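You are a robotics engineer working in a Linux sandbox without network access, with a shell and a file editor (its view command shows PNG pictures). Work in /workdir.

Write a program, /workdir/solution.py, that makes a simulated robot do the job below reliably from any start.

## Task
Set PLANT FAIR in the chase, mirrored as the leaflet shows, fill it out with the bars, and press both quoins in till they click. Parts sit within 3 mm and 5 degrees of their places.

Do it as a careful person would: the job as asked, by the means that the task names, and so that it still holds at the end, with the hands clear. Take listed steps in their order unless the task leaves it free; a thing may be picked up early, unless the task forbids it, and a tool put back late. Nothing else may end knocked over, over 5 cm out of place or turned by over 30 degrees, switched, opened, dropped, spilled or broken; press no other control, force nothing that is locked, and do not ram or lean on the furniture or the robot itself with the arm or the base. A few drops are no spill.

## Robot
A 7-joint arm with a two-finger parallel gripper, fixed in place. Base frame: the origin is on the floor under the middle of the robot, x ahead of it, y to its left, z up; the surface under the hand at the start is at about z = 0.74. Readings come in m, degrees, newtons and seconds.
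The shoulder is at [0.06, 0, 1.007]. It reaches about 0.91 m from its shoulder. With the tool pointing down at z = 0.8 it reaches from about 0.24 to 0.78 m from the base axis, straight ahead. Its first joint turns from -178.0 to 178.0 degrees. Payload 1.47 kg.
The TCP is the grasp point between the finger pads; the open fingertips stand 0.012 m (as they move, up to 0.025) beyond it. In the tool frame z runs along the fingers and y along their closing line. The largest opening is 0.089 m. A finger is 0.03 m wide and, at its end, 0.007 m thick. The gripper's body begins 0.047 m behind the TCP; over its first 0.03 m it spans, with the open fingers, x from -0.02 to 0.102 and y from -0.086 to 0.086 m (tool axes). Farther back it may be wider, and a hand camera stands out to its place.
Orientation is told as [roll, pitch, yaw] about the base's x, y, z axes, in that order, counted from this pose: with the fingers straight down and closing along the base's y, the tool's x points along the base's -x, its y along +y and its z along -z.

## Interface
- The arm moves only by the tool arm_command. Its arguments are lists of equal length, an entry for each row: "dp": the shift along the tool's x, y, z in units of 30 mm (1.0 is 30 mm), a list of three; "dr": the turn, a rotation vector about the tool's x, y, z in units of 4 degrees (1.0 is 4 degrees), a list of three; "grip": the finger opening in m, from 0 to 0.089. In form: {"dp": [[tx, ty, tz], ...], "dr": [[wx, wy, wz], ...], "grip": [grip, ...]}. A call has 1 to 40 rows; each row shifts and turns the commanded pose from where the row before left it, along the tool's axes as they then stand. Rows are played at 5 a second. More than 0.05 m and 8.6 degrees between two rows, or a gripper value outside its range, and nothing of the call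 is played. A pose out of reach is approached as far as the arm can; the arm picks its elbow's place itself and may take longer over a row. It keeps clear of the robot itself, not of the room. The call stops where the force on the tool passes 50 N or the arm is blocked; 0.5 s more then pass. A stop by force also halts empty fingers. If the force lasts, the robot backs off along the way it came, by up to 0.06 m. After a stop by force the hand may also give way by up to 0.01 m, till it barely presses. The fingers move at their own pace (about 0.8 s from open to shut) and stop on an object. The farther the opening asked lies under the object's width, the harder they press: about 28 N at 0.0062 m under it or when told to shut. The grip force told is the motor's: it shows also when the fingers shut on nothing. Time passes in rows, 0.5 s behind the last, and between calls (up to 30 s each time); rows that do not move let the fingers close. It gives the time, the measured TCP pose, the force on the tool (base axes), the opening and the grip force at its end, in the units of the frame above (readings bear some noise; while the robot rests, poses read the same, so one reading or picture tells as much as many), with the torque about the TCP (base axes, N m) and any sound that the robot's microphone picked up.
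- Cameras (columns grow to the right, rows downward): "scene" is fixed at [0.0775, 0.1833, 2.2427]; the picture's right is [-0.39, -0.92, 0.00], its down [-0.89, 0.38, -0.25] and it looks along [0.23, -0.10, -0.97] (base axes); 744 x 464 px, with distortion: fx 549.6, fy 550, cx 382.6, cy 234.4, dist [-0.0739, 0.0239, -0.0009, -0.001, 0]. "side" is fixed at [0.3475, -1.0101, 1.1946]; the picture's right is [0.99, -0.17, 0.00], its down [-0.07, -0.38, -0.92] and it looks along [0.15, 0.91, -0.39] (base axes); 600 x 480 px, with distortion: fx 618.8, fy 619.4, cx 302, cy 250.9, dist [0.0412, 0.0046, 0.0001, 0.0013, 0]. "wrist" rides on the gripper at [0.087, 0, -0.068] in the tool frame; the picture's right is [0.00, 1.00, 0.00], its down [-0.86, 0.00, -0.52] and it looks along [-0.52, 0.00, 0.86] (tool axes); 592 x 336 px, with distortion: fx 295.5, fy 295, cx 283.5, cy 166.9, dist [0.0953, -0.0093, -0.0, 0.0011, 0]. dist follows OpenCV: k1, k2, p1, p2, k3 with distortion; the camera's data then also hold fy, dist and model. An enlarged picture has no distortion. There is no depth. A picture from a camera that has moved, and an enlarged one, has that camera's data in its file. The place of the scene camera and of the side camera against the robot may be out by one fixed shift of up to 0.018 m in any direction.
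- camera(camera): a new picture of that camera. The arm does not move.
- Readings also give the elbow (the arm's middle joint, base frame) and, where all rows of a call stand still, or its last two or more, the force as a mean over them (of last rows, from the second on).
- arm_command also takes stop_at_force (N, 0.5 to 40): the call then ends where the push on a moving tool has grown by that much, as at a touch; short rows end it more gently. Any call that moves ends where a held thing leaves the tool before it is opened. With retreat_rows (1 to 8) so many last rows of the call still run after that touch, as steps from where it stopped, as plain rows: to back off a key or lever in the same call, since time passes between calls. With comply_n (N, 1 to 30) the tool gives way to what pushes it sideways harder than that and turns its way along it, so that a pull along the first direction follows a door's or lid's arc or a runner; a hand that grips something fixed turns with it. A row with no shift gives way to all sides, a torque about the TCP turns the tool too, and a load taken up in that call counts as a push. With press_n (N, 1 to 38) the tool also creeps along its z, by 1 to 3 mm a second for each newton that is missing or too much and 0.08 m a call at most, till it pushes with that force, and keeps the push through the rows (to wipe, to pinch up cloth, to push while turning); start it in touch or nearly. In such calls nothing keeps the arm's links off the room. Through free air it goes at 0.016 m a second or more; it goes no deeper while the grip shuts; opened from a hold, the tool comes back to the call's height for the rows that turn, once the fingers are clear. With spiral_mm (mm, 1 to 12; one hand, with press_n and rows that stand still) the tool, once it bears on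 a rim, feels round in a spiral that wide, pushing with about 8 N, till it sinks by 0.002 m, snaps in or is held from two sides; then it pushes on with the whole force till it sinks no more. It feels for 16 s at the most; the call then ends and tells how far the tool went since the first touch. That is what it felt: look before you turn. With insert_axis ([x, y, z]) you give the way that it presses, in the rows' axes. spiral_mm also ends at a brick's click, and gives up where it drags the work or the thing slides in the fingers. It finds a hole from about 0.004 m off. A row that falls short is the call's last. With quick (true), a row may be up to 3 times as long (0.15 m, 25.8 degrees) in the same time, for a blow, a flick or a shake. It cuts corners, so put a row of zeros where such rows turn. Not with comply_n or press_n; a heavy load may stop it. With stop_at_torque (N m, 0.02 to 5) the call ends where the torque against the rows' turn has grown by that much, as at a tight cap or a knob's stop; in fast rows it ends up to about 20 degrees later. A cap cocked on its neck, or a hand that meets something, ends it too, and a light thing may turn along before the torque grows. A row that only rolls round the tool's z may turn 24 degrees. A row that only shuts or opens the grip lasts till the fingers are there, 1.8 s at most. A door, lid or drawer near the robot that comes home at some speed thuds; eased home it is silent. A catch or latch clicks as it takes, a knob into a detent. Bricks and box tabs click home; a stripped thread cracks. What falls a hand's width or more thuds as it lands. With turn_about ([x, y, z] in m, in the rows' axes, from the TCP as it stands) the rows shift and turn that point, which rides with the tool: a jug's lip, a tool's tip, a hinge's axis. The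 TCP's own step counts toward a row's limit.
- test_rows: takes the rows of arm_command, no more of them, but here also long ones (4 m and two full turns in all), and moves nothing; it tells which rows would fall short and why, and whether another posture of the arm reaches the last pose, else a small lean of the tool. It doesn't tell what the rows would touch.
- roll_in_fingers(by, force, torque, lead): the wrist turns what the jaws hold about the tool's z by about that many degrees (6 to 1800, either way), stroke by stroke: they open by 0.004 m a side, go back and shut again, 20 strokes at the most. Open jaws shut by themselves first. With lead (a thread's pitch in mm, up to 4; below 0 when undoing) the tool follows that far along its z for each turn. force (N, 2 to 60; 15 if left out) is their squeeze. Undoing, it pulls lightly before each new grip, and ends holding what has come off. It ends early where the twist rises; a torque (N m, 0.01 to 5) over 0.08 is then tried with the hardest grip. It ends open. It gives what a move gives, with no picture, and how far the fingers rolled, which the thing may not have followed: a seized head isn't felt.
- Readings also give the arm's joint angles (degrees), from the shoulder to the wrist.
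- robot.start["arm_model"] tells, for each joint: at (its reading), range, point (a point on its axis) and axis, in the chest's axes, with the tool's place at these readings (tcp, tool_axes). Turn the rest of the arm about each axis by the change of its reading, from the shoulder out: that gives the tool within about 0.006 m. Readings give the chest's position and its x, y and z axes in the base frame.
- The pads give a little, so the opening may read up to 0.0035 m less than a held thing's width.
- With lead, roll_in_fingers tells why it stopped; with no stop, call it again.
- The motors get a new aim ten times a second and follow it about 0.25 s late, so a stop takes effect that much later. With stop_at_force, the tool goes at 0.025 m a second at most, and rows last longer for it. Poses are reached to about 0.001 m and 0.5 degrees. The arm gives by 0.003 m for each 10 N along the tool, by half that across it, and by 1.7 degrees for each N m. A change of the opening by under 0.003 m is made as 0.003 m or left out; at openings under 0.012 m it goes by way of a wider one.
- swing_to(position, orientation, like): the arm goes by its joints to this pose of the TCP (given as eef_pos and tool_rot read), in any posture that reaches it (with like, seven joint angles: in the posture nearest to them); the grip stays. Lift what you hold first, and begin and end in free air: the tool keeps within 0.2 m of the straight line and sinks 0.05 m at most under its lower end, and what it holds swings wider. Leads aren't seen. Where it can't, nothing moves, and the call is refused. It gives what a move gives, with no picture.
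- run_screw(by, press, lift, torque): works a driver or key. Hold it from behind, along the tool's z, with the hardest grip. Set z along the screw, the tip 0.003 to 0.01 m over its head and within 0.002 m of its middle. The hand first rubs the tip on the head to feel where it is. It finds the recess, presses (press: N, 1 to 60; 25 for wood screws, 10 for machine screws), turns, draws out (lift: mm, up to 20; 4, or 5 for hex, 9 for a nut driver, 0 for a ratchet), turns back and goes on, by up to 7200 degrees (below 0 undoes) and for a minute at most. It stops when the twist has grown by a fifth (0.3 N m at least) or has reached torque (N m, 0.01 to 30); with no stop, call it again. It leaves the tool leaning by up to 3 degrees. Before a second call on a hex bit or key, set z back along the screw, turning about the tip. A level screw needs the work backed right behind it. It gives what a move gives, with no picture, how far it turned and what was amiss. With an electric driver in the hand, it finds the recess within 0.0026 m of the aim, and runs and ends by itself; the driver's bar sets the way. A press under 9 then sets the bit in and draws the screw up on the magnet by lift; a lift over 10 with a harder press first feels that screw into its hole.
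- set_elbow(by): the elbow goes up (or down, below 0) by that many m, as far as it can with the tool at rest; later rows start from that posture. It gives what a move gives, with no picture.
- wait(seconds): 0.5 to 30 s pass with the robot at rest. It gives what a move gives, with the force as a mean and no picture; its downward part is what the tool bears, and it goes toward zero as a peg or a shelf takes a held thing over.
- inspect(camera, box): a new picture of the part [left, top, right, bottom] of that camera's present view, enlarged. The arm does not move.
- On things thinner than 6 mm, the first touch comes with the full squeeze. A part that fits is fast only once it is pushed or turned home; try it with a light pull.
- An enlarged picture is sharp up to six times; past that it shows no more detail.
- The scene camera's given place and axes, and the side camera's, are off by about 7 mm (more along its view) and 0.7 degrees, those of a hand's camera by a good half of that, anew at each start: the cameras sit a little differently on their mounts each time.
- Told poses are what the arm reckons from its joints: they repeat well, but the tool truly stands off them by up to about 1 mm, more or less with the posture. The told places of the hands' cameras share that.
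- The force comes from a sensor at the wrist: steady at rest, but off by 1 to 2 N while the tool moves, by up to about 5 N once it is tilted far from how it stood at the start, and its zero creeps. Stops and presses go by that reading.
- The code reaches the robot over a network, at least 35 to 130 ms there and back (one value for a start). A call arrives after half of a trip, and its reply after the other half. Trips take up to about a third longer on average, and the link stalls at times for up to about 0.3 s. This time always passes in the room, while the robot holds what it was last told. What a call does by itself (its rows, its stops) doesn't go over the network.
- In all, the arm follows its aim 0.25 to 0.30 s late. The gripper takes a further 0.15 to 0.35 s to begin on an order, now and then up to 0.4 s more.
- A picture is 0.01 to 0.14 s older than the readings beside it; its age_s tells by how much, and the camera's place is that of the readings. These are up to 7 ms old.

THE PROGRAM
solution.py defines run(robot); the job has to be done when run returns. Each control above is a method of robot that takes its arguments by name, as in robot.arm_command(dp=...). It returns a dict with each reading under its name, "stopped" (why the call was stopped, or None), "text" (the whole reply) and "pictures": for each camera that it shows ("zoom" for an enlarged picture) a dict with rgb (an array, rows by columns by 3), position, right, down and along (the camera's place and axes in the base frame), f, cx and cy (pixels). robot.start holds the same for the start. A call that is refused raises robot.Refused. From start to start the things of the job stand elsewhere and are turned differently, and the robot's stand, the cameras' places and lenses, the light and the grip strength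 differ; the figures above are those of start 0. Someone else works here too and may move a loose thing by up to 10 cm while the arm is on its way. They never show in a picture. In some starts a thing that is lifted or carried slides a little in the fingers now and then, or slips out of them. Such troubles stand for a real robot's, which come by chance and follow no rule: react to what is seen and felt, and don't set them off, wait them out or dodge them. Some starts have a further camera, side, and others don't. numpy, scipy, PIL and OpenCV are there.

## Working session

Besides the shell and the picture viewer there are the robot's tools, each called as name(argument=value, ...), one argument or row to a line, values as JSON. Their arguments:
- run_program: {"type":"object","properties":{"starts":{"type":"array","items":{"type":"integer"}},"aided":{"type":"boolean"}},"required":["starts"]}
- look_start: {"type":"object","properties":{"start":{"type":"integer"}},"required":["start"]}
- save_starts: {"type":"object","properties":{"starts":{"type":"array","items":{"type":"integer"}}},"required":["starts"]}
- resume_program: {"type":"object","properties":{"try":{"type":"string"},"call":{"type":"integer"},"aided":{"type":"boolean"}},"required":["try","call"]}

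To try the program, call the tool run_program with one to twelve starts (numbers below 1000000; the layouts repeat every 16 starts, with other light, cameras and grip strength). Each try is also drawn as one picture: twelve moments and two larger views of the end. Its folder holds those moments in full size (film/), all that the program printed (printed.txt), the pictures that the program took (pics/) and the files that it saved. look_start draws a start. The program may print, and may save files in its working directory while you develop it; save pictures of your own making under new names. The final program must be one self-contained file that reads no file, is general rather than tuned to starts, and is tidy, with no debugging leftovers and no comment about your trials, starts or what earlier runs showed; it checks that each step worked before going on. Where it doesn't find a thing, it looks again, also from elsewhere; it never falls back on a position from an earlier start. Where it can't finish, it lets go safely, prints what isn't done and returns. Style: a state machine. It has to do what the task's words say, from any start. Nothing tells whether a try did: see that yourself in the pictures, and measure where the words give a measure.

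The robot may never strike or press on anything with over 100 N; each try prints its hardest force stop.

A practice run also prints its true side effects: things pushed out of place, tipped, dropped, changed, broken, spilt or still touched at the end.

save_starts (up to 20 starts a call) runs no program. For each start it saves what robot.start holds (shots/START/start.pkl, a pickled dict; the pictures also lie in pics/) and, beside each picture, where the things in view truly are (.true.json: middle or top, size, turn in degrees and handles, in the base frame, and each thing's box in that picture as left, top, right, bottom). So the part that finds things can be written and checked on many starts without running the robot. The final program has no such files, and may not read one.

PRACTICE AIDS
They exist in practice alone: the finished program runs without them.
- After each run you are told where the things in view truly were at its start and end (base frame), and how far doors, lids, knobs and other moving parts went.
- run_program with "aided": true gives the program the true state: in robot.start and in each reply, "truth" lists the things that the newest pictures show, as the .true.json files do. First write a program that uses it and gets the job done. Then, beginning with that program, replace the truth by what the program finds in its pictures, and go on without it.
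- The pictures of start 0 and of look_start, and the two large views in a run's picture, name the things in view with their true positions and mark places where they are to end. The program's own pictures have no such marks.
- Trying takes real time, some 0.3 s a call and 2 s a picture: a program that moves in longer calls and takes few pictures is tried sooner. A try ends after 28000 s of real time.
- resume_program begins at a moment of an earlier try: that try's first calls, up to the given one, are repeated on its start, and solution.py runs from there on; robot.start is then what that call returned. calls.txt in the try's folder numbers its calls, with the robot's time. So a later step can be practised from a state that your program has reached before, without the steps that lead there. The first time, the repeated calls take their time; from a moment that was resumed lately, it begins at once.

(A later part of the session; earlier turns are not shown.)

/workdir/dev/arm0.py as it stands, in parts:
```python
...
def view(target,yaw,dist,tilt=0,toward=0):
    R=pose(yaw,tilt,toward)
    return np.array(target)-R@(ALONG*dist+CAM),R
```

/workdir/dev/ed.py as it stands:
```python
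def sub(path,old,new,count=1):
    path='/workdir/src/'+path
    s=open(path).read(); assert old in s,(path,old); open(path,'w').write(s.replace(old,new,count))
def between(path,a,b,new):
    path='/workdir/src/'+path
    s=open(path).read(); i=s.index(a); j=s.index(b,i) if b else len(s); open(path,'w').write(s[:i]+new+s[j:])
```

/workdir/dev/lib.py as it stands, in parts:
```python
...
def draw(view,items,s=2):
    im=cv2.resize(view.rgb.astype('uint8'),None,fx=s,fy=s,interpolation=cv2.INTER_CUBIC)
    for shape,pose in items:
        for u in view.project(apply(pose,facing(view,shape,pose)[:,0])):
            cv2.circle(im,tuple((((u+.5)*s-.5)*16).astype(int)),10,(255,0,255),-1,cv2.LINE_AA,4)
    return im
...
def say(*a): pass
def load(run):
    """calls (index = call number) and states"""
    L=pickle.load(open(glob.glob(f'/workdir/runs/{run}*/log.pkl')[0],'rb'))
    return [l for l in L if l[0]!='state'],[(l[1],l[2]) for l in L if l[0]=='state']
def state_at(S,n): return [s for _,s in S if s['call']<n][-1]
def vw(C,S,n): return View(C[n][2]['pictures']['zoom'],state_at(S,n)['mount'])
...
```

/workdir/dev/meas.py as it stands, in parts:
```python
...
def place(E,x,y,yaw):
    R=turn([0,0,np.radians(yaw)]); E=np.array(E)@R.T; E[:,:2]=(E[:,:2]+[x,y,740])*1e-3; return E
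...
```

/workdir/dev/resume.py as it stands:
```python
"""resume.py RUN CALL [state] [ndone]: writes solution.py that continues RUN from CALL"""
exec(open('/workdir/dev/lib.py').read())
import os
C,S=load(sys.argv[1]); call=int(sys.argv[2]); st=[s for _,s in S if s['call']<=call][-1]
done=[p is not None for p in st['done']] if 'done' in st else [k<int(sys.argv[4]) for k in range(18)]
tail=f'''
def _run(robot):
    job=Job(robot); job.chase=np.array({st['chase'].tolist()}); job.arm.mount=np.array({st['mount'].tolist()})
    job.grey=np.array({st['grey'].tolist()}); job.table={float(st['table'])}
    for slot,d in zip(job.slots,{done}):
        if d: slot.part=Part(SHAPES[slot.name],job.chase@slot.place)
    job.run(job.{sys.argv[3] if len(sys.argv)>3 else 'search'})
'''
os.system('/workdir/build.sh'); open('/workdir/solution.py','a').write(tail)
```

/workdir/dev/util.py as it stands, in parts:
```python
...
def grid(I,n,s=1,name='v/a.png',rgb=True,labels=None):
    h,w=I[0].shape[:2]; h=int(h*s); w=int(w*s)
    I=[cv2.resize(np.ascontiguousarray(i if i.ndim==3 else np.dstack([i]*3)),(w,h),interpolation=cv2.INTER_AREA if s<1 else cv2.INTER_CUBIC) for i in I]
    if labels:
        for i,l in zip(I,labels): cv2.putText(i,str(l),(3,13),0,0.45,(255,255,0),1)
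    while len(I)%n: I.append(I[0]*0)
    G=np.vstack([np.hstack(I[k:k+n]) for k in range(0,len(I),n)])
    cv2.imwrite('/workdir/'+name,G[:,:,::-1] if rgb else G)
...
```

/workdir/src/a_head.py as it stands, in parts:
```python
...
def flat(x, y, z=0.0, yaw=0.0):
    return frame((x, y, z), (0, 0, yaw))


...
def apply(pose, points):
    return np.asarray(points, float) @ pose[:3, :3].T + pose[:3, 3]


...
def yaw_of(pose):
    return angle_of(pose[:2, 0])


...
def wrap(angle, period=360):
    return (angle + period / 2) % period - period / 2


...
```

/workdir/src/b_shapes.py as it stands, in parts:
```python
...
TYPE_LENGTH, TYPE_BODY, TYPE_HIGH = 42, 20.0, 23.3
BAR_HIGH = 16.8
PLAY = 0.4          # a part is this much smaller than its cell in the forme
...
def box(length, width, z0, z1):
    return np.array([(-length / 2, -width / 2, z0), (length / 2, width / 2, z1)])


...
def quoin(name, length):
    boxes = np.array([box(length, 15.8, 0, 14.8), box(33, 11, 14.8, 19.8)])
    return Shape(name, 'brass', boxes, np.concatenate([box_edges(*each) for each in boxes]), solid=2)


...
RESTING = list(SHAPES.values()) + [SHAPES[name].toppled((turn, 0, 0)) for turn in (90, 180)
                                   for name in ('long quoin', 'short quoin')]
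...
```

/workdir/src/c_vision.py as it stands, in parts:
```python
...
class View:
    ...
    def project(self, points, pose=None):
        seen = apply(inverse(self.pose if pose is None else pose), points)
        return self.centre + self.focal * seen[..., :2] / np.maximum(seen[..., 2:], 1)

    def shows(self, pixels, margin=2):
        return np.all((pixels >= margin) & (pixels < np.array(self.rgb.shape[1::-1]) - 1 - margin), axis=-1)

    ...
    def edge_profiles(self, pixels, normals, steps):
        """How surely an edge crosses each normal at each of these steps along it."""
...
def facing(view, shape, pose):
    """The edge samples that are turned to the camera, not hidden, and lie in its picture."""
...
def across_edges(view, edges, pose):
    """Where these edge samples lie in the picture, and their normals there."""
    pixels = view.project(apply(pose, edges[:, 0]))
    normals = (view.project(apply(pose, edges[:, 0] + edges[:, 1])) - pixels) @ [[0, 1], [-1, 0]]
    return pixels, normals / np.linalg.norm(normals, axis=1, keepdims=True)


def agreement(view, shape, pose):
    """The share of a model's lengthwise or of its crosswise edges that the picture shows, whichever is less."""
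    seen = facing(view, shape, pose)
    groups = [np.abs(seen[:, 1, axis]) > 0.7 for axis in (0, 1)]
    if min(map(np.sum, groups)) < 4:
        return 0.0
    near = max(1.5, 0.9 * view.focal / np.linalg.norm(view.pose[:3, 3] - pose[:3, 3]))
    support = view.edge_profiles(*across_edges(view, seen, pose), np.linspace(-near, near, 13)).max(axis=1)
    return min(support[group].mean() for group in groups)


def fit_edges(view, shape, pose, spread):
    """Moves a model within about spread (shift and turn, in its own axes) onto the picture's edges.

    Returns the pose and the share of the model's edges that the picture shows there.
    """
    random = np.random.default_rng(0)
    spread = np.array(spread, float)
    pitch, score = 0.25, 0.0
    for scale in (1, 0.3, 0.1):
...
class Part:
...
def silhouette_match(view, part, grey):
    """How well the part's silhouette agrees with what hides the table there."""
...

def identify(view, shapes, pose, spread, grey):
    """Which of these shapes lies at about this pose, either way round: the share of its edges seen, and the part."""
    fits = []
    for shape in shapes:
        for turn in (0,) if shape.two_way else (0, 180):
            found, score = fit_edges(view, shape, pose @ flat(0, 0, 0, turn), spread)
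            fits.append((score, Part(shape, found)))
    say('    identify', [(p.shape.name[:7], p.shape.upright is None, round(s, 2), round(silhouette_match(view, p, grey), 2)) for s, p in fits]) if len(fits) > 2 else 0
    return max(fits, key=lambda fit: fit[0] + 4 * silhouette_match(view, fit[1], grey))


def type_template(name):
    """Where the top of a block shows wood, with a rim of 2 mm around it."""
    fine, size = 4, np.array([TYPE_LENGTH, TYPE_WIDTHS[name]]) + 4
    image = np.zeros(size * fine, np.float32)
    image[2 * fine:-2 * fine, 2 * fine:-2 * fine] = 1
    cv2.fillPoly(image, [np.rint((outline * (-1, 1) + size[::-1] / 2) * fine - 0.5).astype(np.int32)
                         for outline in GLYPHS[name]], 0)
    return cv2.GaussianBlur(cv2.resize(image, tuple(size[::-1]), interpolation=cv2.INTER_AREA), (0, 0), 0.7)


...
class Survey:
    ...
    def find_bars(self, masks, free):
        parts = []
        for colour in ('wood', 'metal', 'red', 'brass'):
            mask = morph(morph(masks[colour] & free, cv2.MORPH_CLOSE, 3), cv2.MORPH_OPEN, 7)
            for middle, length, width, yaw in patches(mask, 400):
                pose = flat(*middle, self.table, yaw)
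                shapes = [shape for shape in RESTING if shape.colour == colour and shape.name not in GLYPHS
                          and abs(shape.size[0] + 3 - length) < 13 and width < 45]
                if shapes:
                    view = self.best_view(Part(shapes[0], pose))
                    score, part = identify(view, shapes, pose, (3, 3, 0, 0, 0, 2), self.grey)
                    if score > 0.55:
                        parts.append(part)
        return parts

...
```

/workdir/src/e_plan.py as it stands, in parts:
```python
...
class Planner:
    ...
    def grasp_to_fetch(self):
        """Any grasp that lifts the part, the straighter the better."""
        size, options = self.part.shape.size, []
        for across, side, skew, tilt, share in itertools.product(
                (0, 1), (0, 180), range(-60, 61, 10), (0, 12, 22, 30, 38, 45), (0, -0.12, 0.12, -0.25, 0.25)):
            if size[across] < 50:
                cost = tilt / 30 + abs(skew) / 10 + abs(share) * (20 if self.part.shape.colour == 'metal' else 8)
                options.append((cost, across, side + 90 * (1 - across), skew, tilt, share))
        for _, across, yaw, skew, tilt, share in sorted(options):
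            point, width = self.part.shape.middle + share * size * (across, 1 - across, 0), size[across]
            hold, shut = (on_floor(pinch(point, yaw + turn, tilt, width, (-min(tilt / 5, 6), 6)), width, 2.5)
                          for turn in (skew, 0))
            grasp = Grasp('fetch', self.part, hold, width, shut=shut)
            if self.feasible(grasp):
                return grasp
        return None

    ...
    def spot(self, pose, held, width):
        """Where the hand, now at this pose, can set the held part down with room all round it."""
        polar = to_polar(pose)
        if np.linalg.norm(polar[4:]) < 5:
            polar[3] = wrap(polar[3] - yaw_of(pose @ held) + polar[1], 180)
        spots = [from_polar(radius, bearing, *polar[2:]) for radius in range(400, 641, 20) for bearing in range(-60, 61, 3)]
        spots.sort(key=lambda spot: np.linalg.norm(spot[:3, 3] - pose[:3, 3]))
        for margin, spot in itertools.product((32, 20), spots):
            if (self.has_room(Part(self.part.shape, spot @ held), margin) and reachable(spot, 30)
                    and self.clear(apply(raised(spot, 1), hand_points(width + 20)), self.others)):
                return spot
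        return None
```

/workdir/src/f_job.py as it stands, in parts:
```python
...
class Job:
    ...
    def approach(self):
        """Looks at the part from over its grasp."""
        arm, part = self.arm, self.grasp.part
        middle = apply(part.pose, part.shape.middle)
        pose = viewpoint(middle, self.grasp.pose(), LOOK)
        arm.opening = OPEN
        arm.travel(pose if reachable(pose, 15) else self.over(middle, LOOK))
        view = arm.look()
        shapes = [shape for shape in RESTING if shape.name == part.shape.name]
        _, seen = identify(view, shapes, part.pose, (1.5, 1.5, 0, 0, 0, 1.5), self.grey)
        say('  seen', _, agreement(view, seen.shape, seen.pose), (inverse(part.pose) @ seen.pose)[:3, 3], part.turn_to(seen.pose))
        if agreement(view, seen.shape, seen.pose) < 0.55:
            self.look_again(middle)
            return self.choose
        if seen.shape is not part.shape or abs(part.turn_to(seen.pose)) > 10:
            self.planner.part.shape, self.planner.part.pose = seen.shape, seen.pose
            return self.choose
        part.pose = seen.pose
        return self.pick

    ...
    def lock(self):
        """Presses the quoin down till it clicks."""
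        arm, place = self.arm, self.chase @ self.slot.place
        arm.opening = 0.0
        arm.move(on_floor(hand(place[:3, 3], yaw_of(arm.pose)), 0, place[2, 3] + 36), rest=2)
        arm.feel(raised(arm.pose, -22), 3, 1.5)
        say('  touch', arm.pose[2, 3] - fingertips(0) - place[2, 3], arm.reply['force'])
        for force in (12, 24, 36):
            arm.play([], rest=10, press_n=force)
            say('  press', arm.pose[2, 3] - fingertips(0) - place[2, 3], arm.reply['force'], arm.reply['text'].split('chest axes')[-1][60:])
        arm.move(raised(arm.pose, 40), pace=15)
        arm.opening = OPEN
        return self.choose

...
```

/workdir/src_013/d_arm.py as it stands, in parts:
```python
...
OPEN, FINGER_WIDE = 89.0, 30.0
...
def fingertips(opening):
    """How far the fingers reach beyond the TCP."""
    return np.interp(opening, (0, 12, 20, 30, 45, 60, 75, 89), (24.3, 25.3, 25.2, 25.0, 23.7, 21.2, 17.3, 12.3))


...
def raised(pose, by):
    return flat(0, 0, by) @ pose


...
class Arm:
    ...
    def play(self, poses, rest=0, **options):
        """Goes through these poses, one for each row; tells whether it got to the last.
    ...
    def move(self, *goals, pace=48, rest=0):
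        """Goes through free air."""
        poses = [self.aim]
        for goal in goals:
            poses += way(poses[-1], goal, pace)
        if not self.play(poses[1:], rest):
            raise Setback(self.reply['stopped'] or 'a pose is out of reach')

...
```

```bash
cd /workdir && cat runs/015*/trace.txt; ls runs/015*; ls runs/013*; head -c 3000 runs/013*/trace.txt
```

```text
# search call 0 t 0 q [-32.0, 20.1, 26.5, 90.0, -8.4, 72.4, -4.3]
    identify [('short q', True, 0.48, 0.79), ('short q', False, 0.79, 0.91), ('short q', False, 0.68, 0.74), ('short q', False, 0.75, 0.81), ('short q', False, 0.75, 0.81)]
    identify [('long qu', True, 0.44, 0.86), ('long qu', False, 0.74, 0.93), ('long qu', False, 0.61, 0.8), ('long qu', False, 0.69, 0.85), ('long qu', False, 0.69, 0.86)]
stock 3 ['E', 'long quoi', 'short quo']
# choose call 24 t 680.4 q [-41.8, -36.2, 0.1, 133.7, -0.2, 69.0, 0.5]
long quoin turn [593.77 -26.61 761.71  39.05 -15.53 -12.6 ] 89.0
    identify [('long qu', True, 0.43, 0.84), ('long qu', False, 0.94, 0.88), ('long qu', False, 0.72, 0.77), ('long qu', False, 0.65, 0.83), ('long qu', False, 0.66, 0.84)]
  seen 0.94 0.89 [-0.14 -0.08  0.  ] -0.26
  grip 80.2 78.8 [ 0.13 -0.13 -0.57] [0.0, 1.0, 2.6]
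  gripped 0.57 0.87 [0.14 0.56 0.  ]
  turned False [ 1.63  0.17 -0.29]
    identify [('short q', True, 0.5, 0.81), ('short q', False, 0.85, 0.86), ('short q', False, 0.53, 0.68), ('short q', False, 0.82, 0.8), ('short q', False, 0.82, 0.82)]
    identify [('long qu', True, 0.71, 0.89), ('long qu', False, 0.65, 0.81), ('long qu', False, 0.74, 0.81), ('long qu', False, 0.83, 0.93), ('long qu', False, 0.82, 0.93)]
  again [('long quoin', False)]
# choose call 42 t 713.0 q [-27.5, -6.5, 0.1, 113.4, 0.2, 52.2, -0.4]
long quoin turn [594.66 -26.55 761.71  38.88 -15.57 -12.55] 89.0
    identify [('long qu', True, 0.75, 0.93), ('long qu', False, 0.68, 0.82), ('long qu', False, 0.7, 0.81), ('long qu', False, 0.56, 0.92), ('long qu', False, 0.56, 0.92)]
  seen 0.75 0.92 [ 0.11 -0.55  0.  ] 0.19
# choose call 46 t 717.8 q [-26.7, -0.9, -0.6, 127.3, 0.2, 32.7, 0.1]
long quoin set [586.23 -27.21 772.35 -50.28   0.     0.  ] 27.8
    identify [('long qu', True, 0.76, 0.92), ('long qu', False, 0.66, 0.81), ('long qu', False, 0.72, 0.82), ('long qu', False, 0.66, 0.94), ('long qu', False, 0.66, 0.94)]
  seen 0.76 0.96 [-0.26  0.39  0.  ] -0.55
  grip 16.0 15.8 [ 0.25 -0.1   0.35] [0.7, 0.3, -0.2]
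  gripped 0.63 0.66 [ 0.4 -0.1  0. ]
  chase [(0.35, array([ 0.66, -0.2 ]), -0.33)]
  held 0.57 0.71 0.53 [-1.36  0.19 -1.36] [0.   5.34 0.  ] 16.0
  held 0.61 0.71 0.53 [-1.3   0.19 -1.35] [0.   5.24 0.  ] 16.0
  aside [580.   -27.   772.     0.    -0.06   0.08] True [ 577.54 -263.81  738.94] [ -7.02   1.54 152.85]
    identify [('long qu', True, 0.7, 0.89), ('long qu', False, 0.64, 0.81), ('long qu', False, 0.69, 0.8), ('long qu', False, 0.84, 0.91), ('long qu', False, 0.85, 0.91)]
  again [('long quoin', False)]
# choose call 67 t 750.7 q [-32.6, -7.3, 5.2, 114.3, 1.1, 52.1, -0.9]
long quoin turn [579.22 -28.13 761.71 -88.82  -0.41  20.  ] 89.0
    identify [('long qu', True, 0.84, 0.95), ('long qu', False, 0.47, 0.86), ('long qu', False, 0.77, 0.93), ('long qu', False, 0.56, 0.9), ('long qu', False, 0.56, 0.9)]
  seen 0.84 0.93 [0.07 0.38 0.  ] 0.08
# choose call 71 t 756.6 q [-44.0, 28.0, 0.1, 82.3, 19.6, 76.4, 67.2]
long quoin set [579.17 -26.98 772.35   0.1    0.     0.  ] 27.8
    identify [('long qu', True, 0.76, 0.92), ('long qu', False, 0.66, 0.83), ('long qu', False, 0.69, 0.82), ('long qu', False, 0.59, 0.95), ('long qu', False, 0.6, 0.94)]
  seen 0.76 0.95 [-0.29  0.15  0.  ] -0.46
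  grip 16.0 15.8 [ 0.46 -0.1  -0.05] [0.6, -0.1, 0.1]
  gripped 0.66 0.69 [ 1.51 -0.    0.  ]
  chase [(0.43, array([ 0.17, -0.01]), 0.16)]
  held 0.67 0.68 0.61 [ 1.27 -0.19 -1.6 ] [-0.   -1.36 -0.  ] 16.0
  held 0.67 0.67 0.63 [-2.33 -0.14 -1.6 ] [-0.    4.35  0.  ] 16.0
  down False 11.08 [ 0.19  0.82 14.1 ] [-0.1  -0.    0.15] [0.3, 1.9, -2.0]
  down False 11.08 [-0.5  -1.48 15.9 ] [-0.1   0.   -0.35] [0.2, 0.0, 0.3]
  down True 11.08 [ 0.03  1.52 11.2 ] [0.   0.   0.15] [0.2, -0.2, -1.0]
  at [ 0.03  1.52 11.2 ] [0.   0.   0.15] [0.2, -0.2, -1.0] False
  check 0.84 0.97 [-0.16  0.61  0.  ] 0.28
  touch 22.1 [0.1, 0.0, 0.6]
   !! heard snap
  press 21.1 [-5.0, 0.2, 11.0] 
heard: snap
  press 21.1 [-12.4, 0.4, 25.8] 
  press 21.0 [-17.5, 0.5, 36.2] 
# choose call 98 t 803.0 q [4.8, 12.9, -6.1, 128.6, 2.2, 38.4, 87.0]
short quoin fetch [714.6  -27.36 767.87 127.34   0.     0.  ] 32.8
    identify [('short q', True, 0.47, 0.8), ('short q', False, 0.93, 0.93), ('short q', False, 0.72, 0.71), ('short q', False, 0.77, 0.84), ('short q', False, 0.77, 0.84)]
  seen 0.93 0.95 [-0.01 -0.17  0.  ] 0.46
  grip 21.3 14.8 [0.35 0.23 0.27] [0.6, 0.2, 0.0]
SETBACK the fingers missed the short quoin
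# recover call 107 t 820.4 q [-27.9, 67.9, 1.4, 43.8, -1.2, 68.2, -127.2]
# search call 109 t 823.6 q [-28.0, 65.3, 1.6, 42.8, -1.3, 71.7, -127.2]
    identify [('short q', True, 0.5, 0.79), ('short q', False, 0.83, 0.88), ('short q', False, 0.69, 0.66), ('short q', False, 0.84, 0.79), ('short q', False, 0.82, 0.8)]
stock 2 ['E', 'short quo']
# choose call 133 t 848.7 q [-32.2, -35.6, -0.7, 133.2, -0.4, 69.4, 0.3]
short quoin fetch [712.28 -27.53 767.87 128.15   0.     0.  ] 32.8
    identify [('short q', True, 0.46, 0.8), ('short q', False, 0.94, 0.92), ('short q', False, 0.79, 0.72), ('short q', False, 0.79, 0.83), ('short q', False, 0.78, 0.83)]
  seen 0.94 0.92 [ 0.22 -0.99  0.  ] -0.35
  grip 21.3 14.8 [ 0.03 -0.29 -0.03] [0.5, 0.3, -0.1]
SETBACK the fingers missed the short quoin
# recover call 142 t 866.9 q [-28.2, 67.4, 1.8, 44.6, -1.9, 68.1, -127.2]
# search call 144 t 870.1 q [-28.2, 65.0, 2.0, 43.3, -2.0, 71.8, -127.2]
    identify [('short q', True, 0.44, 0.77), ('short q', False, 0.89, 0.89), ('short q', False, 0.66, 0.71), ('short q', False, 0.83, 0.8), ('short q', False, 0.83, 0.8)]
stock 2 ['E', 'short quo']
# choose call 168 t 894.4 q [-50.0, -36.0, -0.7, 133.5, -0.5, 69.2, 0.7]
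short quoin fetch [710.66 -27.61 767.87 128.26   0.     0.  ] 32.8
    identify [('short q', True, 0.46, 0.8), ('short q', False, 0.94, 0.9), ('short q', False, 0.76, 0.71), ('short q', False, 0.77, 0.83), ('short q', False, 0.76, 0.82)]
  seen 0.94 0.95 [0.12 0.12 0.  ] -0.05
  grip 20.9 14.8 [-0.4  -0.05  0.97] [0.3, 0.3, -0.2]
SETBACK the fingers missed the short quoin
# recover call 177 t 914.6 q [-28.6, 66.1, 2.1, 47.3, -2.0, 66.6, -127.6]
# search call 179 t 917.8 q [-28.6, 63.6, 2.2, 45.9, -2.1, 70.3, -127.5]
    identify [('short q', True, 0.51, 0.78), ('short q', False, 0.85, 0.91), ('short q', False, 0.77, 0.69), ('short q', False, 0.84, 0.8), ('short q', False, 0.83, 0.8)]
stock 2 ['E', 'short quo']
# choose call 203 t 943.8 q [-41.8, -36.0, -0.1, 133.4, -0.1, 69.2, 0.0]
short quoin fetch [708.53 -27.75 767.87 128.34   0.     0.  ] 32.8
    identify [('short q', True, 0.46, 0.8), ('short q', False, 0.94, 0.92), ('short q', False, 0.73, 0.72), ('short q', False, 0.8, 0.81), ('short q', False, 0.81, 0.83)]
  seen 0.94 0.94 [ 0.11 -0.15  0.  ] 0.08
  grip 20.9 14.8 [-0.23  0.49 -0.34] [0.1, 0.8, 0.8]
SETBACK the fingers missed the short quoin
# recover call 212 t 963.8 q [-28.8, 65.5, 2.2, 48.1, -1.9, 66.4, -127.7]
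# search call 214 t 967.0 q [-28.8, 62.8, 2.4, 47.2, -2.0, 70.0, -127.7]
    identify [('short q', True, 0.5, 0.81), ('short q', False, 0.81, 0.89), ('short q', False, 0.76, 0.67), ('short q', False, 0.81, 0.78), ('short q', False, 0.82, 0.79)]
stock 2 ['E', 'short quo']
# choose call 238 t 990.1 q [-32.2, -36.0, -0.4, 133.4, -0.5, 69.3, 0.7]
short quoin fetch [706.59 -27.87 767.87 129.28   0.     0.  ] 32.8
    identify [('short q', True, 0.45, 0.79), ('short q', False, 0.94, 0.91), ('short q', False, 0.73, 0.72), ('short q', False, 0.82, 0.81), ('short q', False, 0.82, 0.82)]
  seen 0.94 0.95 [-0.03 -0.52  0.  ] -0.74
  grip 20.9 14.8 [0.56 0.08 0.27] [0.8, 0.6, 0.2]
SETBACK the fingers missed the short quoin
# recover call 247 t 1008.5 q [-28.2, 64.4, 0.8, 50.2, -0.8, 65.4, -128.1]
# search call 249 t 1011.6 q [-28.3, 61.7, 1.0, 49.3, -1.0, 68.9, -128.1]
    identify [('short q', True, 0.43, 0.76), ('short q', False, 0.87, 0.9), ('short q', False, 0.65, 0.7), ('short q', False, 0.82, 0.79), ('short q', False, 0.82, 0.78)]
stock 2 ['E', 'short quo']
# choose call 273 t 1039.5 q [-49.9, -36.0, -0.6, 133.5, -0.8, 69.3, 0.8]
short quoin fetch [704.91 -27.99 767.87 128.26   0.     0.  ] 32.8
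    identify [('short q', True, 0.45, 0.79), ('short q', False, 0.92, 0.91), ('short q', False, 0.74, 0.72), ('short q', False, 0.79, 0.8), ('short q', False, 0.79, 0.82)]
  seen 0.92 0.89 [-0.02 -0.09  0.  ] 0.42
  grip 20.9 14.8 [ 0.31 -0.62 -0.63] [0.7, 0.3, 1.0]
SETBACK the fingers missed the short quoin
# recover call 282 t 1057.2 q [-29.2, 63.7, 2.3, 51.4, -1.9, 65.1, -128.1]
# search call 284 t 1060.3 q [-29.3, 61.1, 2.5, 50.4, -2.0, 68.7, -128.1]
    identify [('short q', True, 0.51, 0.78), ('short q', False, 0.88, 0.91), ('short q', False, 0.75, 0.68), ('short q', False, 0.82, 0.8), ('short q', False, 0.82, 0.8)]
stock 2 ['E', 'short quo']
# choose call 308 t 1086.2 q [-42.3, -35.9, 0.4, 133.4, 0.0, 69.3, 0.0]
# finish call 308 t 1086.2 q [-42.3, -35.9, 0.4, 133.4, 0.0, 69.3, 0.0]
calls.txt
film
film.png
log.pkl
pics
printed.txt
solution.py
trace.txt
calls.txt
film
film.png
log.pkl
pics
printed.txt
solution.py
trace.txt
  resect 0.69
  resect 0.69
  resect 0.82
  resect 0.84
cal [-2.44  3.66  5.01  0.24 -0.61  0.04] [604.74  -9.9  748.2 ] -0.02 0.15
  resect 0.69
  resect 0.68
  resect 0.82
  resect 0.83
  resect 0.83
  resect 0.8
  resect 0.84
cal [-2.91  3.86  5.21  0.28 -0.51 -0.  ] [604.77 -10.19 748.2 ] 0.05 0.21
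stock 19 ['A', 'A', 'E', 'F', 'I', 'L', 'N', 'P', 'R', 'T', 'flower', 'flower', 'long meta', 'long quoi', 'long wood', 'reglet', 'short met', 'short quo', 'short woo']
# choose call 43 t 54.3 q [-29.3, 29.6, 32.1, 109.2, -21.0, 47.1, -76.0]
long metal bar set [328.94  -4.28 768.21  70.64   0.     0.  ] 36.6
  seen 0.94 0.98 [ 0.22 -0.36  0.  ] 0.26
  grip 24.7 24.6 [ 0.23 -0.07 -0.49] [-0.8, 0.4, 1.8]
  gripped 0.74 0.87 [-0.16  0.35  0.  ]
  chase [(0.73, array([0.01, 0.15]), -0.02)]
  held 0.78 0.77 0.91 [ 0.24 -0.17  0.76] [-0.    0.15  0.  ] 24.7
  held 0.78 0.79 0.91 [ 0.22 -0.14  0.93] [-0.    0.23 -0.  ] 24.7
  down True 0.4 [-18.8   -0.2    0.76] [-0.    0.2   0.35] [-0.1, 0.1, -0.8]
  at [-18.8   -0.2    0.76] [-0.    0.2   0.35] [-0.1, 0.1, -0.8] False
  push True [-0.52 -0.14  0.2 ] [0.0, 0.5, -0.2]
  check 0.96 0.99 [-0.08 -0.15  0.  ] 0.03
# choose call 65 t 98.3 q [14.0, 33.4, -22.6, 70.1, 12.6, 78.8, -7.8]
short metal bar fetch [722.26 -47.09 770.28 -48.62   7.93  -9.  ] 36.6
  seen 0.96 0.99 [ 0.36 -0.54  0.  ] 0.04
  grip 25.1 24.6 [ 0.3  -0.09 -0.47] [0.5, 0.4, 0.3]
  gripped 0.77 0.95 [ 0.45 -0.4   0.  ]
  aside [640.   -48.   770.8  -48.26   8.11  -9.24] True [ 489.22 -477.42  740.39] [ 0.06 -0.39 83.82]
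  again [('short metal bar', True)]
# choose call 83 t 128.4 q [-50.2, 4.4, 2.3, 101.1, -0.3, 53.5, 0.3]
short metal bar set [641.73 -48.09 768.21 -48.28   0.     0.  ] 36.6
  seen 0.81 0.83 [0.23 0.09 0.  ] -0.0
  grip 24.7 24.6 [ 0.12  0.48 -0.19] [0.1, 0.4, 0.6]
  gripped 0.59 0.68 [-0.32  0.37  0.  ]
  chase [(0.58, array([-0.36,  0.18]), 0.07)]
  held 0.79 0.8 0.93 [ 0.44 -0.14 -0.13] [-0.   -0.54 -0.  ] 24.7
  held 0.79 0.8 0.93 [ 0.44 -0.14 -0.26] [-0.  -0.6  0. ] 24.7
  down True 0.4 [ -0.04 -19.53   0.9 ] [-0.1   0.1  -0.05] [0.0, 0.6, -0.9]
  at [ -0.04 -19.53   0.9 ] [-0.1   0.1  -0.05] [0.0, 0.6, -0.9] False
  push True [ 0.38 -0.5   0.6 ] [0.3, 0.2, -0.2]
  check 0.96 0.98 [ 0.26 -0.08  0.  ] -0.09
# choose call 105 t 170.3 q [-34.6, 18.8, 51.6, 97.7, -15.3, 70.8, -69.5]
T set [324.74  27.68 776.09  49.55   0.     0.  ] 53.6
  seen 0.85 0.95 [-0.09  0.13  0.  ] -0.65
  grip 42.2 41.6 [-0.44  0.64 -0.71] [0.5, 0.8, 2.8]
  gripped 0.63 0.77 [0.1  0.35 0.  ]
  chase [(0.59, array([0.35, 0.06]), -0.07)]
  held 0.73 0.75 0.87 [ 0.23  0.71 -0.43] [-0.47  0.    0.  ] 42.2
  held 0.73 0.76 0.89 [ 0.21  0.37 -0.18] [-0.64  0.   -0.  ] 42.2
  down True 5.38 [-1.81 -1.82  5.61] [ 0.1   0.1  -0.35] [0.1, 0.2, -0.3]
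  at [-0.23 -0.18  5.7 ] [-0.    0.1   0.05] [-0.1, -0.5, 0.2] False
  check 0.88 0.96 [-1.17 -0.88  0.  ] -0.43
# choose call 123 t 200.8 q [29.7, 21.5, -33.9, 89.2, 12.3, 73.0, 84.0]
N set [485.91  38.38 776.09  64
```

```bash
cd /workdir && cat > /tmp/e1.py <<'EOF'
exec(open('/workdir/dev/ed.py').read())
sub('b_shapes.py',"box(length, 15.8, 0, 14.8), box(33, 11, 14.8, 19.8)","box(length, 15.8, 0, 15.9), box(33, 11, 15.9, QUOIN_HIGH)")
sub('b_shapes.py',"BAR_HIGH = 16.8","BAR_HIGH, QUOIN_HIGH = 16.8, 21.0")
EOF
python3 /tmp/e1.py
cat > /tmp/t.py <<'EOF'
exec(open('/workdir/dev/lib.py').read())
C,S=load('015')
for n,(k,a,r) in enumerate(C[:110]):
    if k!='inspect' or n<24: continue
    st=state_at(S,n); v=vw(C,S,n)
    name=[nm for nm,s in S if s['call']<n][-1]
    if name not in('approach','turn_over','set_aside'): continue
    nxt=[s for _,s in S if s['call']>=n][0]
    for nm,up,pose in nxt['parts']:
        if 'quoin' not in nm or not v.shows(v.project(pose[:3,3]),10): continue
        out=[]
        for shape in RESTING:
            if shape.name!=nm: continue
            for turn in (0,) if shape.two_way else (0,180):
                f,sc=fit_edges(v,shape,pose@flat(0,0,0,turn),(3,3,0,0,0,2))
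                iou=silhouette_match(v,Part(shape,f),st['grey']); m=len(facing(v,shape,f))
                out.append((round(sc,2),round(iou,2),m,round(m*(sc-.5)/50+3*iou,2)))
        print(n,name,nm,out)
EOF
python3 /tmp/t.py
```

```text
28 approach long quoin [(np.float64(0.43), np.float64(0.84), 80, np.float64(2.41)), (np.float64(0.79), np.float64(0.94), 78, np.float64(3.27)), (np.float64(0.64), np.float64(0.79), 78, np.float64(2.58)), (np.float64(0.67), np.float64(0.83), 42, np.float64(2.63)), (np.float64(0.67), np.float64(0.83), 42, np.float64(2.64))]
42 turn_over long quoin [(np.float64(0.71), np.float64(0.9), 80, np.float64(3.03)), (np.float64(0.65), np.float64(0.83), 78, np.float64(2.72)), (np.float64(0.72), np.float64(0.84), 78, np.float64(2.88)), (np.float64(0.76), np.float64(0.93), 42, np.float64(3.0)), (np.float64(0.77), np.float64(0.93), 42, np.float64(3.0))]
42 turn_over short quoin [(np.float64(0.47), np.float64(0.59), 123, np.float64(1.7)), (np.float64(0.79), np.float64(0.88), 73, np.float64(3.05)), (np.float64(0.51), np.float64(0.7), 118, np.float64(2.13)), (np.float64(0.83), np.float64(0.81), 60, np.float64(2.81)), (np.float64(0.82), np.float64(0.8), 60, np.float64(2.79))]
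46 approach long quoin [(np.float64(0.75), np.float64(0.93), 80, np.float64(3.21)), (np.float64(0.56), np.float64(0.86), 78, np.float64(2.68)), (np.float64(0.57), np.float64(0.87), 78, np.float64(2.71)), (np.float64(0.53), np.float64(0.92), 42, np.float64(2.79)), (np.float64(0.54), np.float64(0.92), 42, np.float64(2.8))]
50 approach long quoin [(np.float64(0.78), np.float64(0.92), 114, np.float64(3.39)), (np.float64(0.58), np.float64(0.86), 111, np.float64(2.77)), (np.float64(0.62), np.float64(0.84), 94, np.float64(2.76)), (np.float64(0.62), np.float64(0.93), 63, np.float64(2.93)), (np.float64(0.62), np.float64(0.93), 63, np.float64(2.93))]
50 approach short quoin [(np.float64(0.52), np.float64(0.8), 94, np.float64(2.44)), (np.float64(0.75), np.float64(0.92), 62, np.float64(3.06)), (np.float64(0.48), np.float64(0.74), 84, np.float64(2.2)), (np.float64(0.87), np.float64(0.8), 44, np.float64(2.72)), (np.float64(0.87), np.float64(0.8), 44, np.float64(2.73))]
67 set_aside long quoin [(np.float64(0.68), np.float64(0.9), 80, np.float64(3.01)), (np.float64(0.7), np.float64(0.84), 78, np.float64(2.84)), (np.float64(0.66), np.float64(0.85), 78, np.float64(2.8)), (np.float64(0.82), np.float64(0.91), 42, np.float64(3.01)), (np.float64(0.82), np.float64(0.91), 42, np.float64(3.0))]
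67 set_aside short quoin [(np.float64(0.49), np.float64(0.58), 106, np.float64(1.72)), (np.float64(0.81), np.float64(0.85), 66, np.float64(2.97)), (np.float64(0.5), np.float64(0.69), 109, np.float64(2.06)), (np.float64(0.81), np.float64(0.8), 55, np.float64(2.73)), (np.float64(0.81), np.float64(0.8), 55, np.float64(2.73))]
71 approach long quoin [(np.float64(0.78), np.float64(0.94), 122, np.float64(3.5)), (np.float64(0.45), np.float64(0.87), 122, np.float64(2.5)), (np.float64(0.7), np.float64(0.95), 88, np.float64(3.19)), (np.float64(0.52), np.float64(0.92), 88, np.float64(2.81)), (np.float64(0.52), np.float64(0.92), 88, np.float64(2.81))]
71 approach short quoin [(np.float64(0.53), np.float64(0.9), 142, np.float64(2.78)), (np.float64(0.69), np.float64(0.91), 103, np.float64(3.14)), (np.float64(0.46), np.float64(0.81), 142, np.float64(2.32)), (np.float64(0.51), np.float64(0.9), 103, np.float64(2.71)), (np.float64(0.51), np.float64(0.9), 103, np.float64(2.72))]
75 approach long quoin [(np.float64(0.77), np.float64(0.94), 114, np.float64(3.43)), (np.float64(0.51), np.float64(0.86), 108, np.float64(2.61)), (np.float64(0.54), np.float64(0.86), 110, np.float64(2.66)), (np.float64(0.57), np.float64(0.93), 63, np.float64(2.86)), (np.float64(0.58), np.float64(0.94), 63, np.float64(2.9))]
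102 approach short quoin [(np.float64(0.48), np.float64(0.81), 80, np.float64(2.4)), (np.float64(0.8), np.float64(0.9), 64, np.float64(3.08)), (np.float64(0.68), np.float64(0.73), 78, np.float64(2.48)), (np.float64(0.76), np.float64(0.83), 42, np.float64(2.71)), (np.float64(0.76), np.float64(0.84), 42, np.float64(2.73))]
```

```bash
cd /workdir && cat dev/heldview.py; cat > /tmp/t.py <<'EOF'
exec(open('/workdir/dev/lib.py').read())
C,S=load('015')
ims=[]
for n,nm,k,turn in ((28,'long quoin',17,0),(102,'short quoin',18,0),(71,'long quoin',15,0),(42,'long quoin',15,0)):
    st=state_at(S,n); v=vw(C,S,n)
    nxt=[s for _,s in S if s['call']>=n][0]
    pose=[p for a,u,p in nxt['parts'] if a==nm][0]
    shape=RESTING[k]
    f,sc=fit_edges(v,shape,pose,(3,3,0,0,0,2))
    print(shape.name,shape.upright,sc,v.rgb.shape)
    c=v.project(apply(f,shape.middle)).astype(int)
    for items in ([],[(shape,f)]):
        im=draw(v,items,3); x,y=c*3
        im=np.pad(im,((300,300),(300,300),(0,0)))
        ims.append(im[y+300-200:y+300+200,x+300-230:x+300+230])
grid(ims,4)
EOF
python3 /tmp/t.py; grep -n "def grid" -A12 dev/util.py
```

```text
exec(open('/workdir/dev/lib.py').read())
def shape_of(name,up): return SHAPES[name] if up is None else [r for r in RESTING if r.name==name and r.upright is not None and np.allclose(r.upright,up)][0]
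def crop(v,shape,pose,s=3,m=25):
    u=v.project(apply(pose,corners(*shape.extent))); c=(u.min(0)+u.max(0))/2
    c=np.clip(c,(80,60),(v.rgb.shape[1]-80,v.rgb.shape[0]-60)).astype(int)
    a=draw(v,[(shape,pose)],s); b=draw(v,[],s)
    sl=(slice((c[1]-60)*s,(c[1]+60)*s),slice((c[0]-80)*s,(c[0]+80)*s))
    return a[sl],b[sl]
long quoin [-90   0   0] 0.7872677480461093 (335, 592, 3)
short quoin [-90   0   0] 0.8026028639317604 (335, 592, 3)
long quoin None 0.7766018518190023 (335, 592, 3)
long quoin None 0.7053122531701702 (335, 592, 3)
2:def grid(I,n,s=1,name='v/a.png',rgb=True,labels=None):
3-    h,w=I[0].shape[:2]; h=int(h*s); w=int(w*s)
4-    I=[cv2.resize(np.ascontiguousarray(i if i.ndim==3 else np.dstack([i]*3)),(w,h),interpolation=cv2.INTER_AREA if s<1 else cv2.INTER_CUBIC) for i in I]
5-    if labels:
6-        for i,l in zip(I,labels): cv2.putText(i,str(l),(3,13),0,0.45,(255,255,0),1)
7-    while len(I)%n: I.append(I[0]*0)
8-    G=np.vstack([np.hstack(I[k:k+n]) for k in range(0,len(I),n)])
9-    cv2.imwrite('/workdir/'+name,G[:,:,::-1] if rgb else G)
10-def project(pic,P):
11-    A=np.array([pic['right'],pic['down'],pic['along']])
12-    c=(np.asarray(P)-pic['position'])@A.T
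13-    x=c[...,0]/c[...,2]; y=c[...,1]/c[...,2]
14-    if 'dist' in pic:
```

View /workdir/v/a.png

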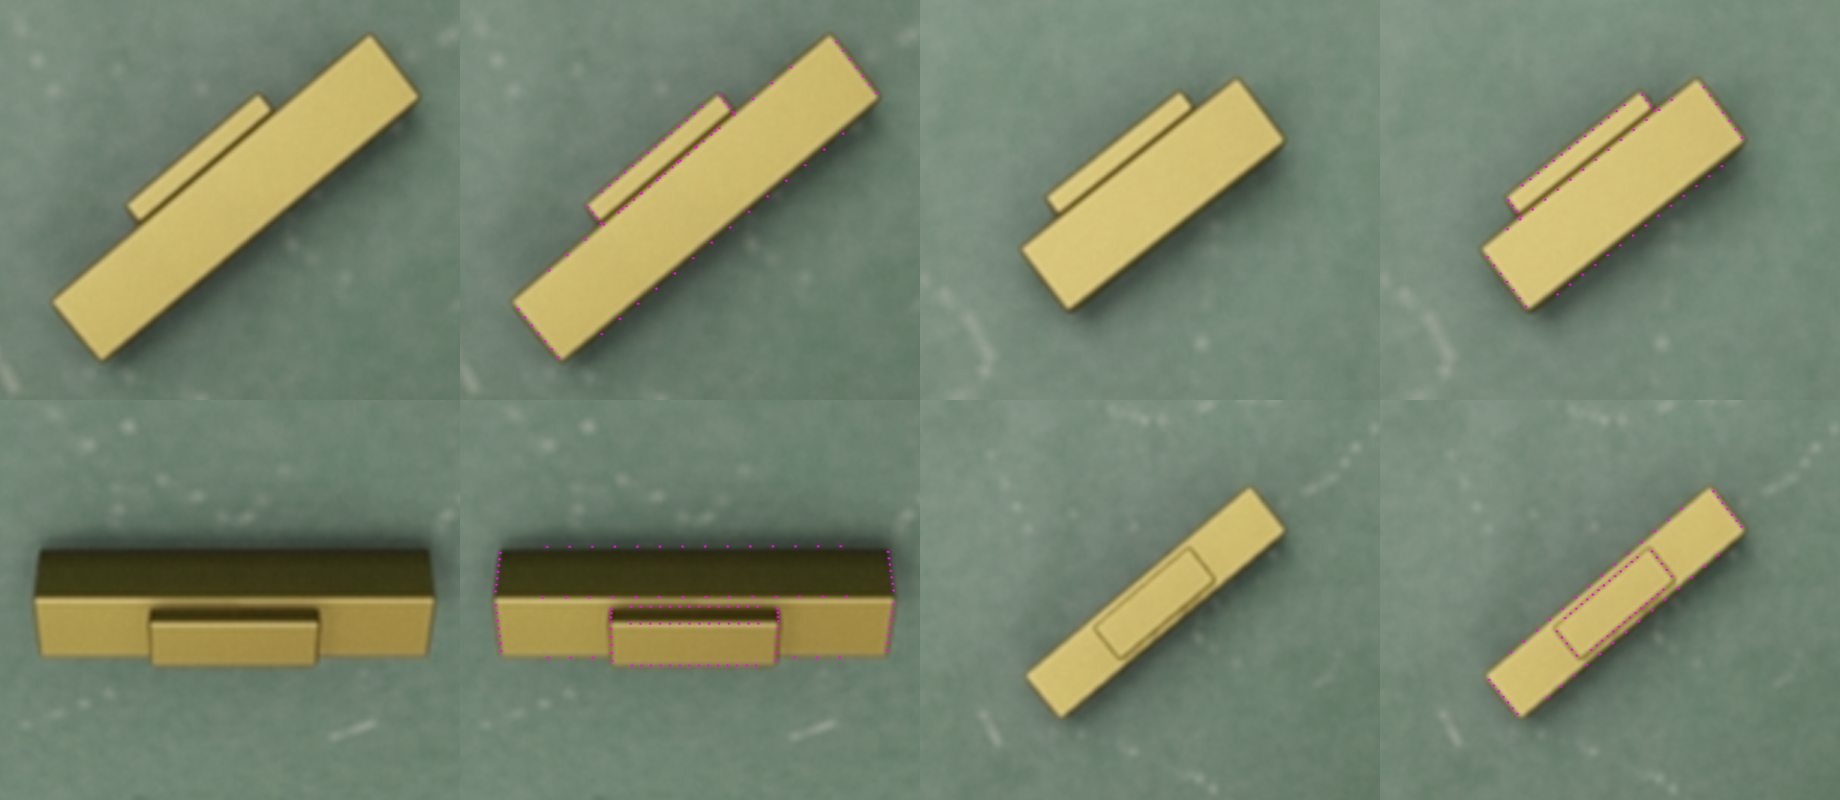

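```bash
cd /workdir && cat > /tmp/e1.py <<'EOF'
exec(open('/workdir/dev/ed.py').read())
between('c_vision.py','def agreement(','def fit_edges','''def edge_support(view, shape, pose):
    """The model's edge samples that face the camera, and how surely the picture shows each."""
    seen = facing(view, shape, pose)
    if not len(seen):
        return seen, np.zeros(0)
    near = max(1.5, 0.9 * view.focal / np.linalg.norm(view.pose[:3, 3] - pose[:3, 3]))
    return seen, view.edge_profiles(*across_edges(view, seen, pose), np.linspace(-near, near, 13)).max(axis=1)


def agreement(view, shape, pose):
    """The share of a model's lengthwise or of its crosswise edges that the picture shows, whichever is less."""
    seen, support = edge_support(view, shape, pose)
    groups = [np.abs(seen[:, 1, axis]) > 0.7 for axis in (0, 1)]
    return min(support[group].mean() if group.sum() >= 4 else 0.0 for group in groups)


''')
EOF
python3 /tmp/e1.py
cat > /tmp/t.py <<'EOF'
exec(open('/workdir/dev/lib.py').read())
C,S=load('015')
for n,(k,a,r) in enumerate(C[:110]):
    if k!='inspect' or n<24: continue
    st=state_at(S,n); v=vw(C,S,n)
    name=[nm for nm,s in S if s['call']<n][-1]
    if name not in('approach','turn_over','set_aside'): continue
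    nxt=[s for _,s in S if s['call']>=n][0]
    for nm,up,pose in nxt['parts']:
        if 'quoin' not in nm or not v.shows(v.project(pose[:3,3]),10): continue
        out=[]
        for shape in RESTING:
            if shape.name!=nm: continue
            for turn in (0,) if shape.two_way else (0,180):
                f,sc=fit_edges(v,shape,pose@flat(0,0,0,turn),(3,3,0,0,0,2))
                iou=silhouette_match(v,Part(shape,f),st['grey']); su=edge_support(v,shape,f)[1]
                out.append('%.2f %.2f %3d %.2f'%(su.mean(),iou,len(su),np.sum(su-.6)/50+3*iou))
        print(n,name[:5],nm[:5],' | '.join(out[:4]))
EOF
python3 /tmp/t.py
```

```text
28 appro long  0.49 0.84  80 2.35 | 0.80 0.94  78 3.14 | 0.68 0.79  78 2.49 | 0.66 0.83  42 2.54
42 turn_ long  0.93 0.90  80 3.23 | 0.71 0.83  78 2.65 | 0.80 0.84  78 2.84 | 0.98 0.93  42 3.10
42 turn_ short 0.55 0.59 123 1.65 | 0.87 0.88  73 3.03 | 0.61 0.70 118 2.13 | 0.86 0.81  60 2.72
46 appro long  0.87 0.93  80 3.24 | 0.71 0.86  78 2.76 | 0.68 0.87  78 2.74 | 0.53 0.92  42 2.71
50 appro long  0.94 0.92 114 3.54 | 0.68 0.86 111 2.76 | 0.78 0.84  94 2.87 | 0.65 0.93  63 2.85
50 appro short 0.60 0.80  94 2.40 | 0.74 0.92  62 2.93 | 0.67 0.74  84 2.36 | 0.93 0.80  44 2.68
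67 set_a long  0.94 0.90  80 3.26 | 0.76 0.84  78 2.77 | 0.71 0.85  78 2.73 | 0.98 0.91  42 3.06
67 set_a short 0.61 0.58 106 1.77 | 0.88 0.85  66 2.93 | 0.64 0.69 109 2.15 | 0.90 0.80  55 2.72
71 appro long  0.96 0.94 122 3.71 | 0.56 0.87 122 2.52 | 0.86 0.95  88 3.30 | 0.62 0.92  88 2.81
71 appro short 0.65 0.90 142 2.85 | 0.86 0.91 103 3.28 | 0.54 0.81 142 2.29 | 0.69 0.90 103 2.87
75 appro long  0.94 0.94 114 3.58 | 0.74 0.86 108 2.89 | 0.61 0.86 110 2.60 | 0.64 0.93  63 2.83
102 appro short 0.66 0.81  80 2.53 | 0.85 0.90  64 3.02 | 0.74 0.73  78 2.42 | 0.77 0.83  42 2.63
```

```bash
cd /workdir && cat > /tmp/e1.py <<'EOF'
exec(open('/workdir/dev/ed.py').read())
between('c_vision.py','def identify(','def type_template','''def identify(view, shapes, pose, spread, grey):
    """Which of these shapes lies at about this pose, either way round, and how."""
    def evidence(part):
        return np.sum(edge_support(view, part.shape, part.pose)[1] - 0.6) / 50 + 3 * silhouette_match(view, part, grey)
    return max((Part(shape, fit_edges(view, shape, pose @ flat(0, 0, 0, turn), spread)[0])
                for shape in shapes for turn in ((0,) if shape.two_way else (0, 180))), key=evidence)


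''')
sub('c_vision.py','''                    score, part = identify(view, shapes, pose, (3, 3, 0, 0, 0, 2), self.grey)
                    if score > 0.55:
''','''                    part = identify(view, shapes, pose, (3, 3, 0, 0, 0, 2), self.grey)
                    if edge_support(view, part.shape, part.pose)[1].mean() > 0.62:
''')
sub('f_job.py',"_, seen = identify(","seen = identify(")
sub('f_job.py',"say('  seen', _, ","say('  seen', ")
sub('e_plan.py',"""        size, options = self.part.shape.size, []
""","""        size, options = np.ptp(self.part.shape.extent, axis=0), []
""")
sub('e_plan.py',"""            point, width = self.part.shape.middle + share * size * (across, 1 - across, 0), size[across]
""","""            point, width = self.part.shape.extent.mean(axis=0) + share * size * (across, 1 - across, 0), size[across]
""")
sub('e_plan.py',"""            polar[3] = wrap(polar[3] - yaw_of(pose @ held) + polar[1], 180)
""","""            crosswise = 0 if self.part.shape.upright is None else 90
            polar[3] = wrap(polar[3] - yaw_of(pose @ held) + polar[1] + crosswise, 180)
""")
between('f_job.py',"        for force in (12, 24, 36):","        arm.move(raised(arm.pose, 40), pace=15)\n        arm.opening = OPEN\n        return self.choose","""        for force in (14, 26, 38):
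            arm.play([], rest=10, press_n=force)
            say('  press', arm.pose[2, 3] - fingertips(0) - place[2, 3], arm.reply['force'], arm.reply.get('heard'))
            if arm.reply.get('heard'):
                break
""")
EOF
python3 /tmp/e1.py; sed -n 1,40p dev/t2.py; python3 dev/resume.py 013 402 search 16
```

```text
exec(open('/workdir/dev/lib.py').read())
want=sorted(list('TNALPRIAFE')+['flower']*2+[n for n in SHAPES if n not in GLYPHS])
import collections
for s in map(int,sys.argv[1:]):
    V,ch=survey(s); DEBUG.clear(); t=time.time()
    V=[v for v in V if v.focal>400]
    sv=Survey(V,740)
    orig=sv.settle; rec=[]
    def st(shape,pose,spread):
        r=orig(shape,pose,spread)
        if shape.name not in GLYPHS: rec.append((shape.name,shape.upright is None,round(float(r[0]),2),pose[:2,3].round().tolist()))
        return r
    sv.settle=st
    P=sv.find_parts(ch)
    got=collections.Counter(p.shape.name for p in P); w=collections.Counter(want)
    print(s,len(V),len(P),min(d[1] for d in DEBUG),round(min(d[1]-d[2] for d in DEBUG),2),'missing',list(w-got),'extra',list(got-w))
    if w-got:
        print(rec); grid([sv.rgb.astype('uint8')[::-1,::-1]],1,0.7,name=f'v/m{s}.png')
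1244 solution.py
```

resume_program(
  try="013_start1",
  call=402,
)

```text
start 1: the program ran to its end; ended at 949 s after 180 calls; force stops 0; side effects: none; picture: runs/016_start1/film.png
truly, at the start (base frame, m): long metal bar middle [0.382, -0.039, 0.749], turned 67.0 degrees; short metal bar middle [0.552, -0.53, 0.749], turned 84.0 degrees; red reglet middle [0.501, -0.178, 0.749], turned -12.0 degrees; short wooden bar middle [0.701, -0.213, 0.749], turned -128.0 degrees; long wooden bar middle [0.742, -0.353, 0.749], turned -92.0 degrees; wood type t block middle [0.347, 0.147, 0.752], turned 77.0 degrees; wood type n block middle [0.441, 0.303, 0.752], turned -77.0 degrees; wood type a block middle [0.74, 0.046, 0.752], turned 39.0 degrees; wood type l block middle [0.531, 0.34, 0.752], turned -109.0 degrees; wood type p block middle [0.435, 0.411, 0.752], turned -8.0 degrees; flower ornament middle [0.783, 0.363, 0.752], turned -158.0 degrees; wood type r block middle [0.376, 0.332, 0.752], turned -150.0 degrees; wood type i block middle [0.52, 0.204, 0.752], turned -80.0 degrees; wood type a block middle [0.568, 0.503, 0.752], turned -136.0 degrees; wood type f block middle [0.597, 0.22, 0.752], turned 134.0 degrees; flower ornament middle [0.438, 0.121, 0.752], turned -67.0 degrees
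truly, at the end (base frame, m): long metal bar middle [0.663, -0.01, 0.757], turned 90.0 degrees; short metal bar middle [0.593, 0.07, 0.757], turned 180.0 degrees; red reglet middle [0.602, -0.013, 0.757], turned 90.0 degrees; short wooden bar middle [0.593, -0.094, 0.757], turned 0.0 degrees; long wooden bar middle [0.544, -0.013, 0.757], turned -90.0 degrees; wood type t block middle [0.629, 0.044, 0.76], turned -90.0 degrees; wood type n block middle [0.629, 0.015, 0.76], turned -90.0 degrees; wood type a block middle [0.629, -0.017, 0.76], turned -90.0 degrees; wood type l block middle [0.629, -0.045, 0.76], turned -90.0 degrees; wood type p block middle [0.629, -0.07, 0.76], turned -90.0 degrees; flower ornament middle [0.574, -0.074, 0.76], turned 90.0 degrees; wood type r block middle [0.574, 0.022, 0.76], turned -90.0 degrees; wood type i block middle [0.574, 0.001, 0.76], turned -90.0 degrees; wood type a block middle [0.574, -0.023, 0.76], turned -90.0 degrees; wood type f block middle [0.574, -0.052, 0.76], turned -90.0 degrees; flower ornament middle [0.574, 0.047, 0.76], turned -90.0 degrees
Not done: short quoin
```

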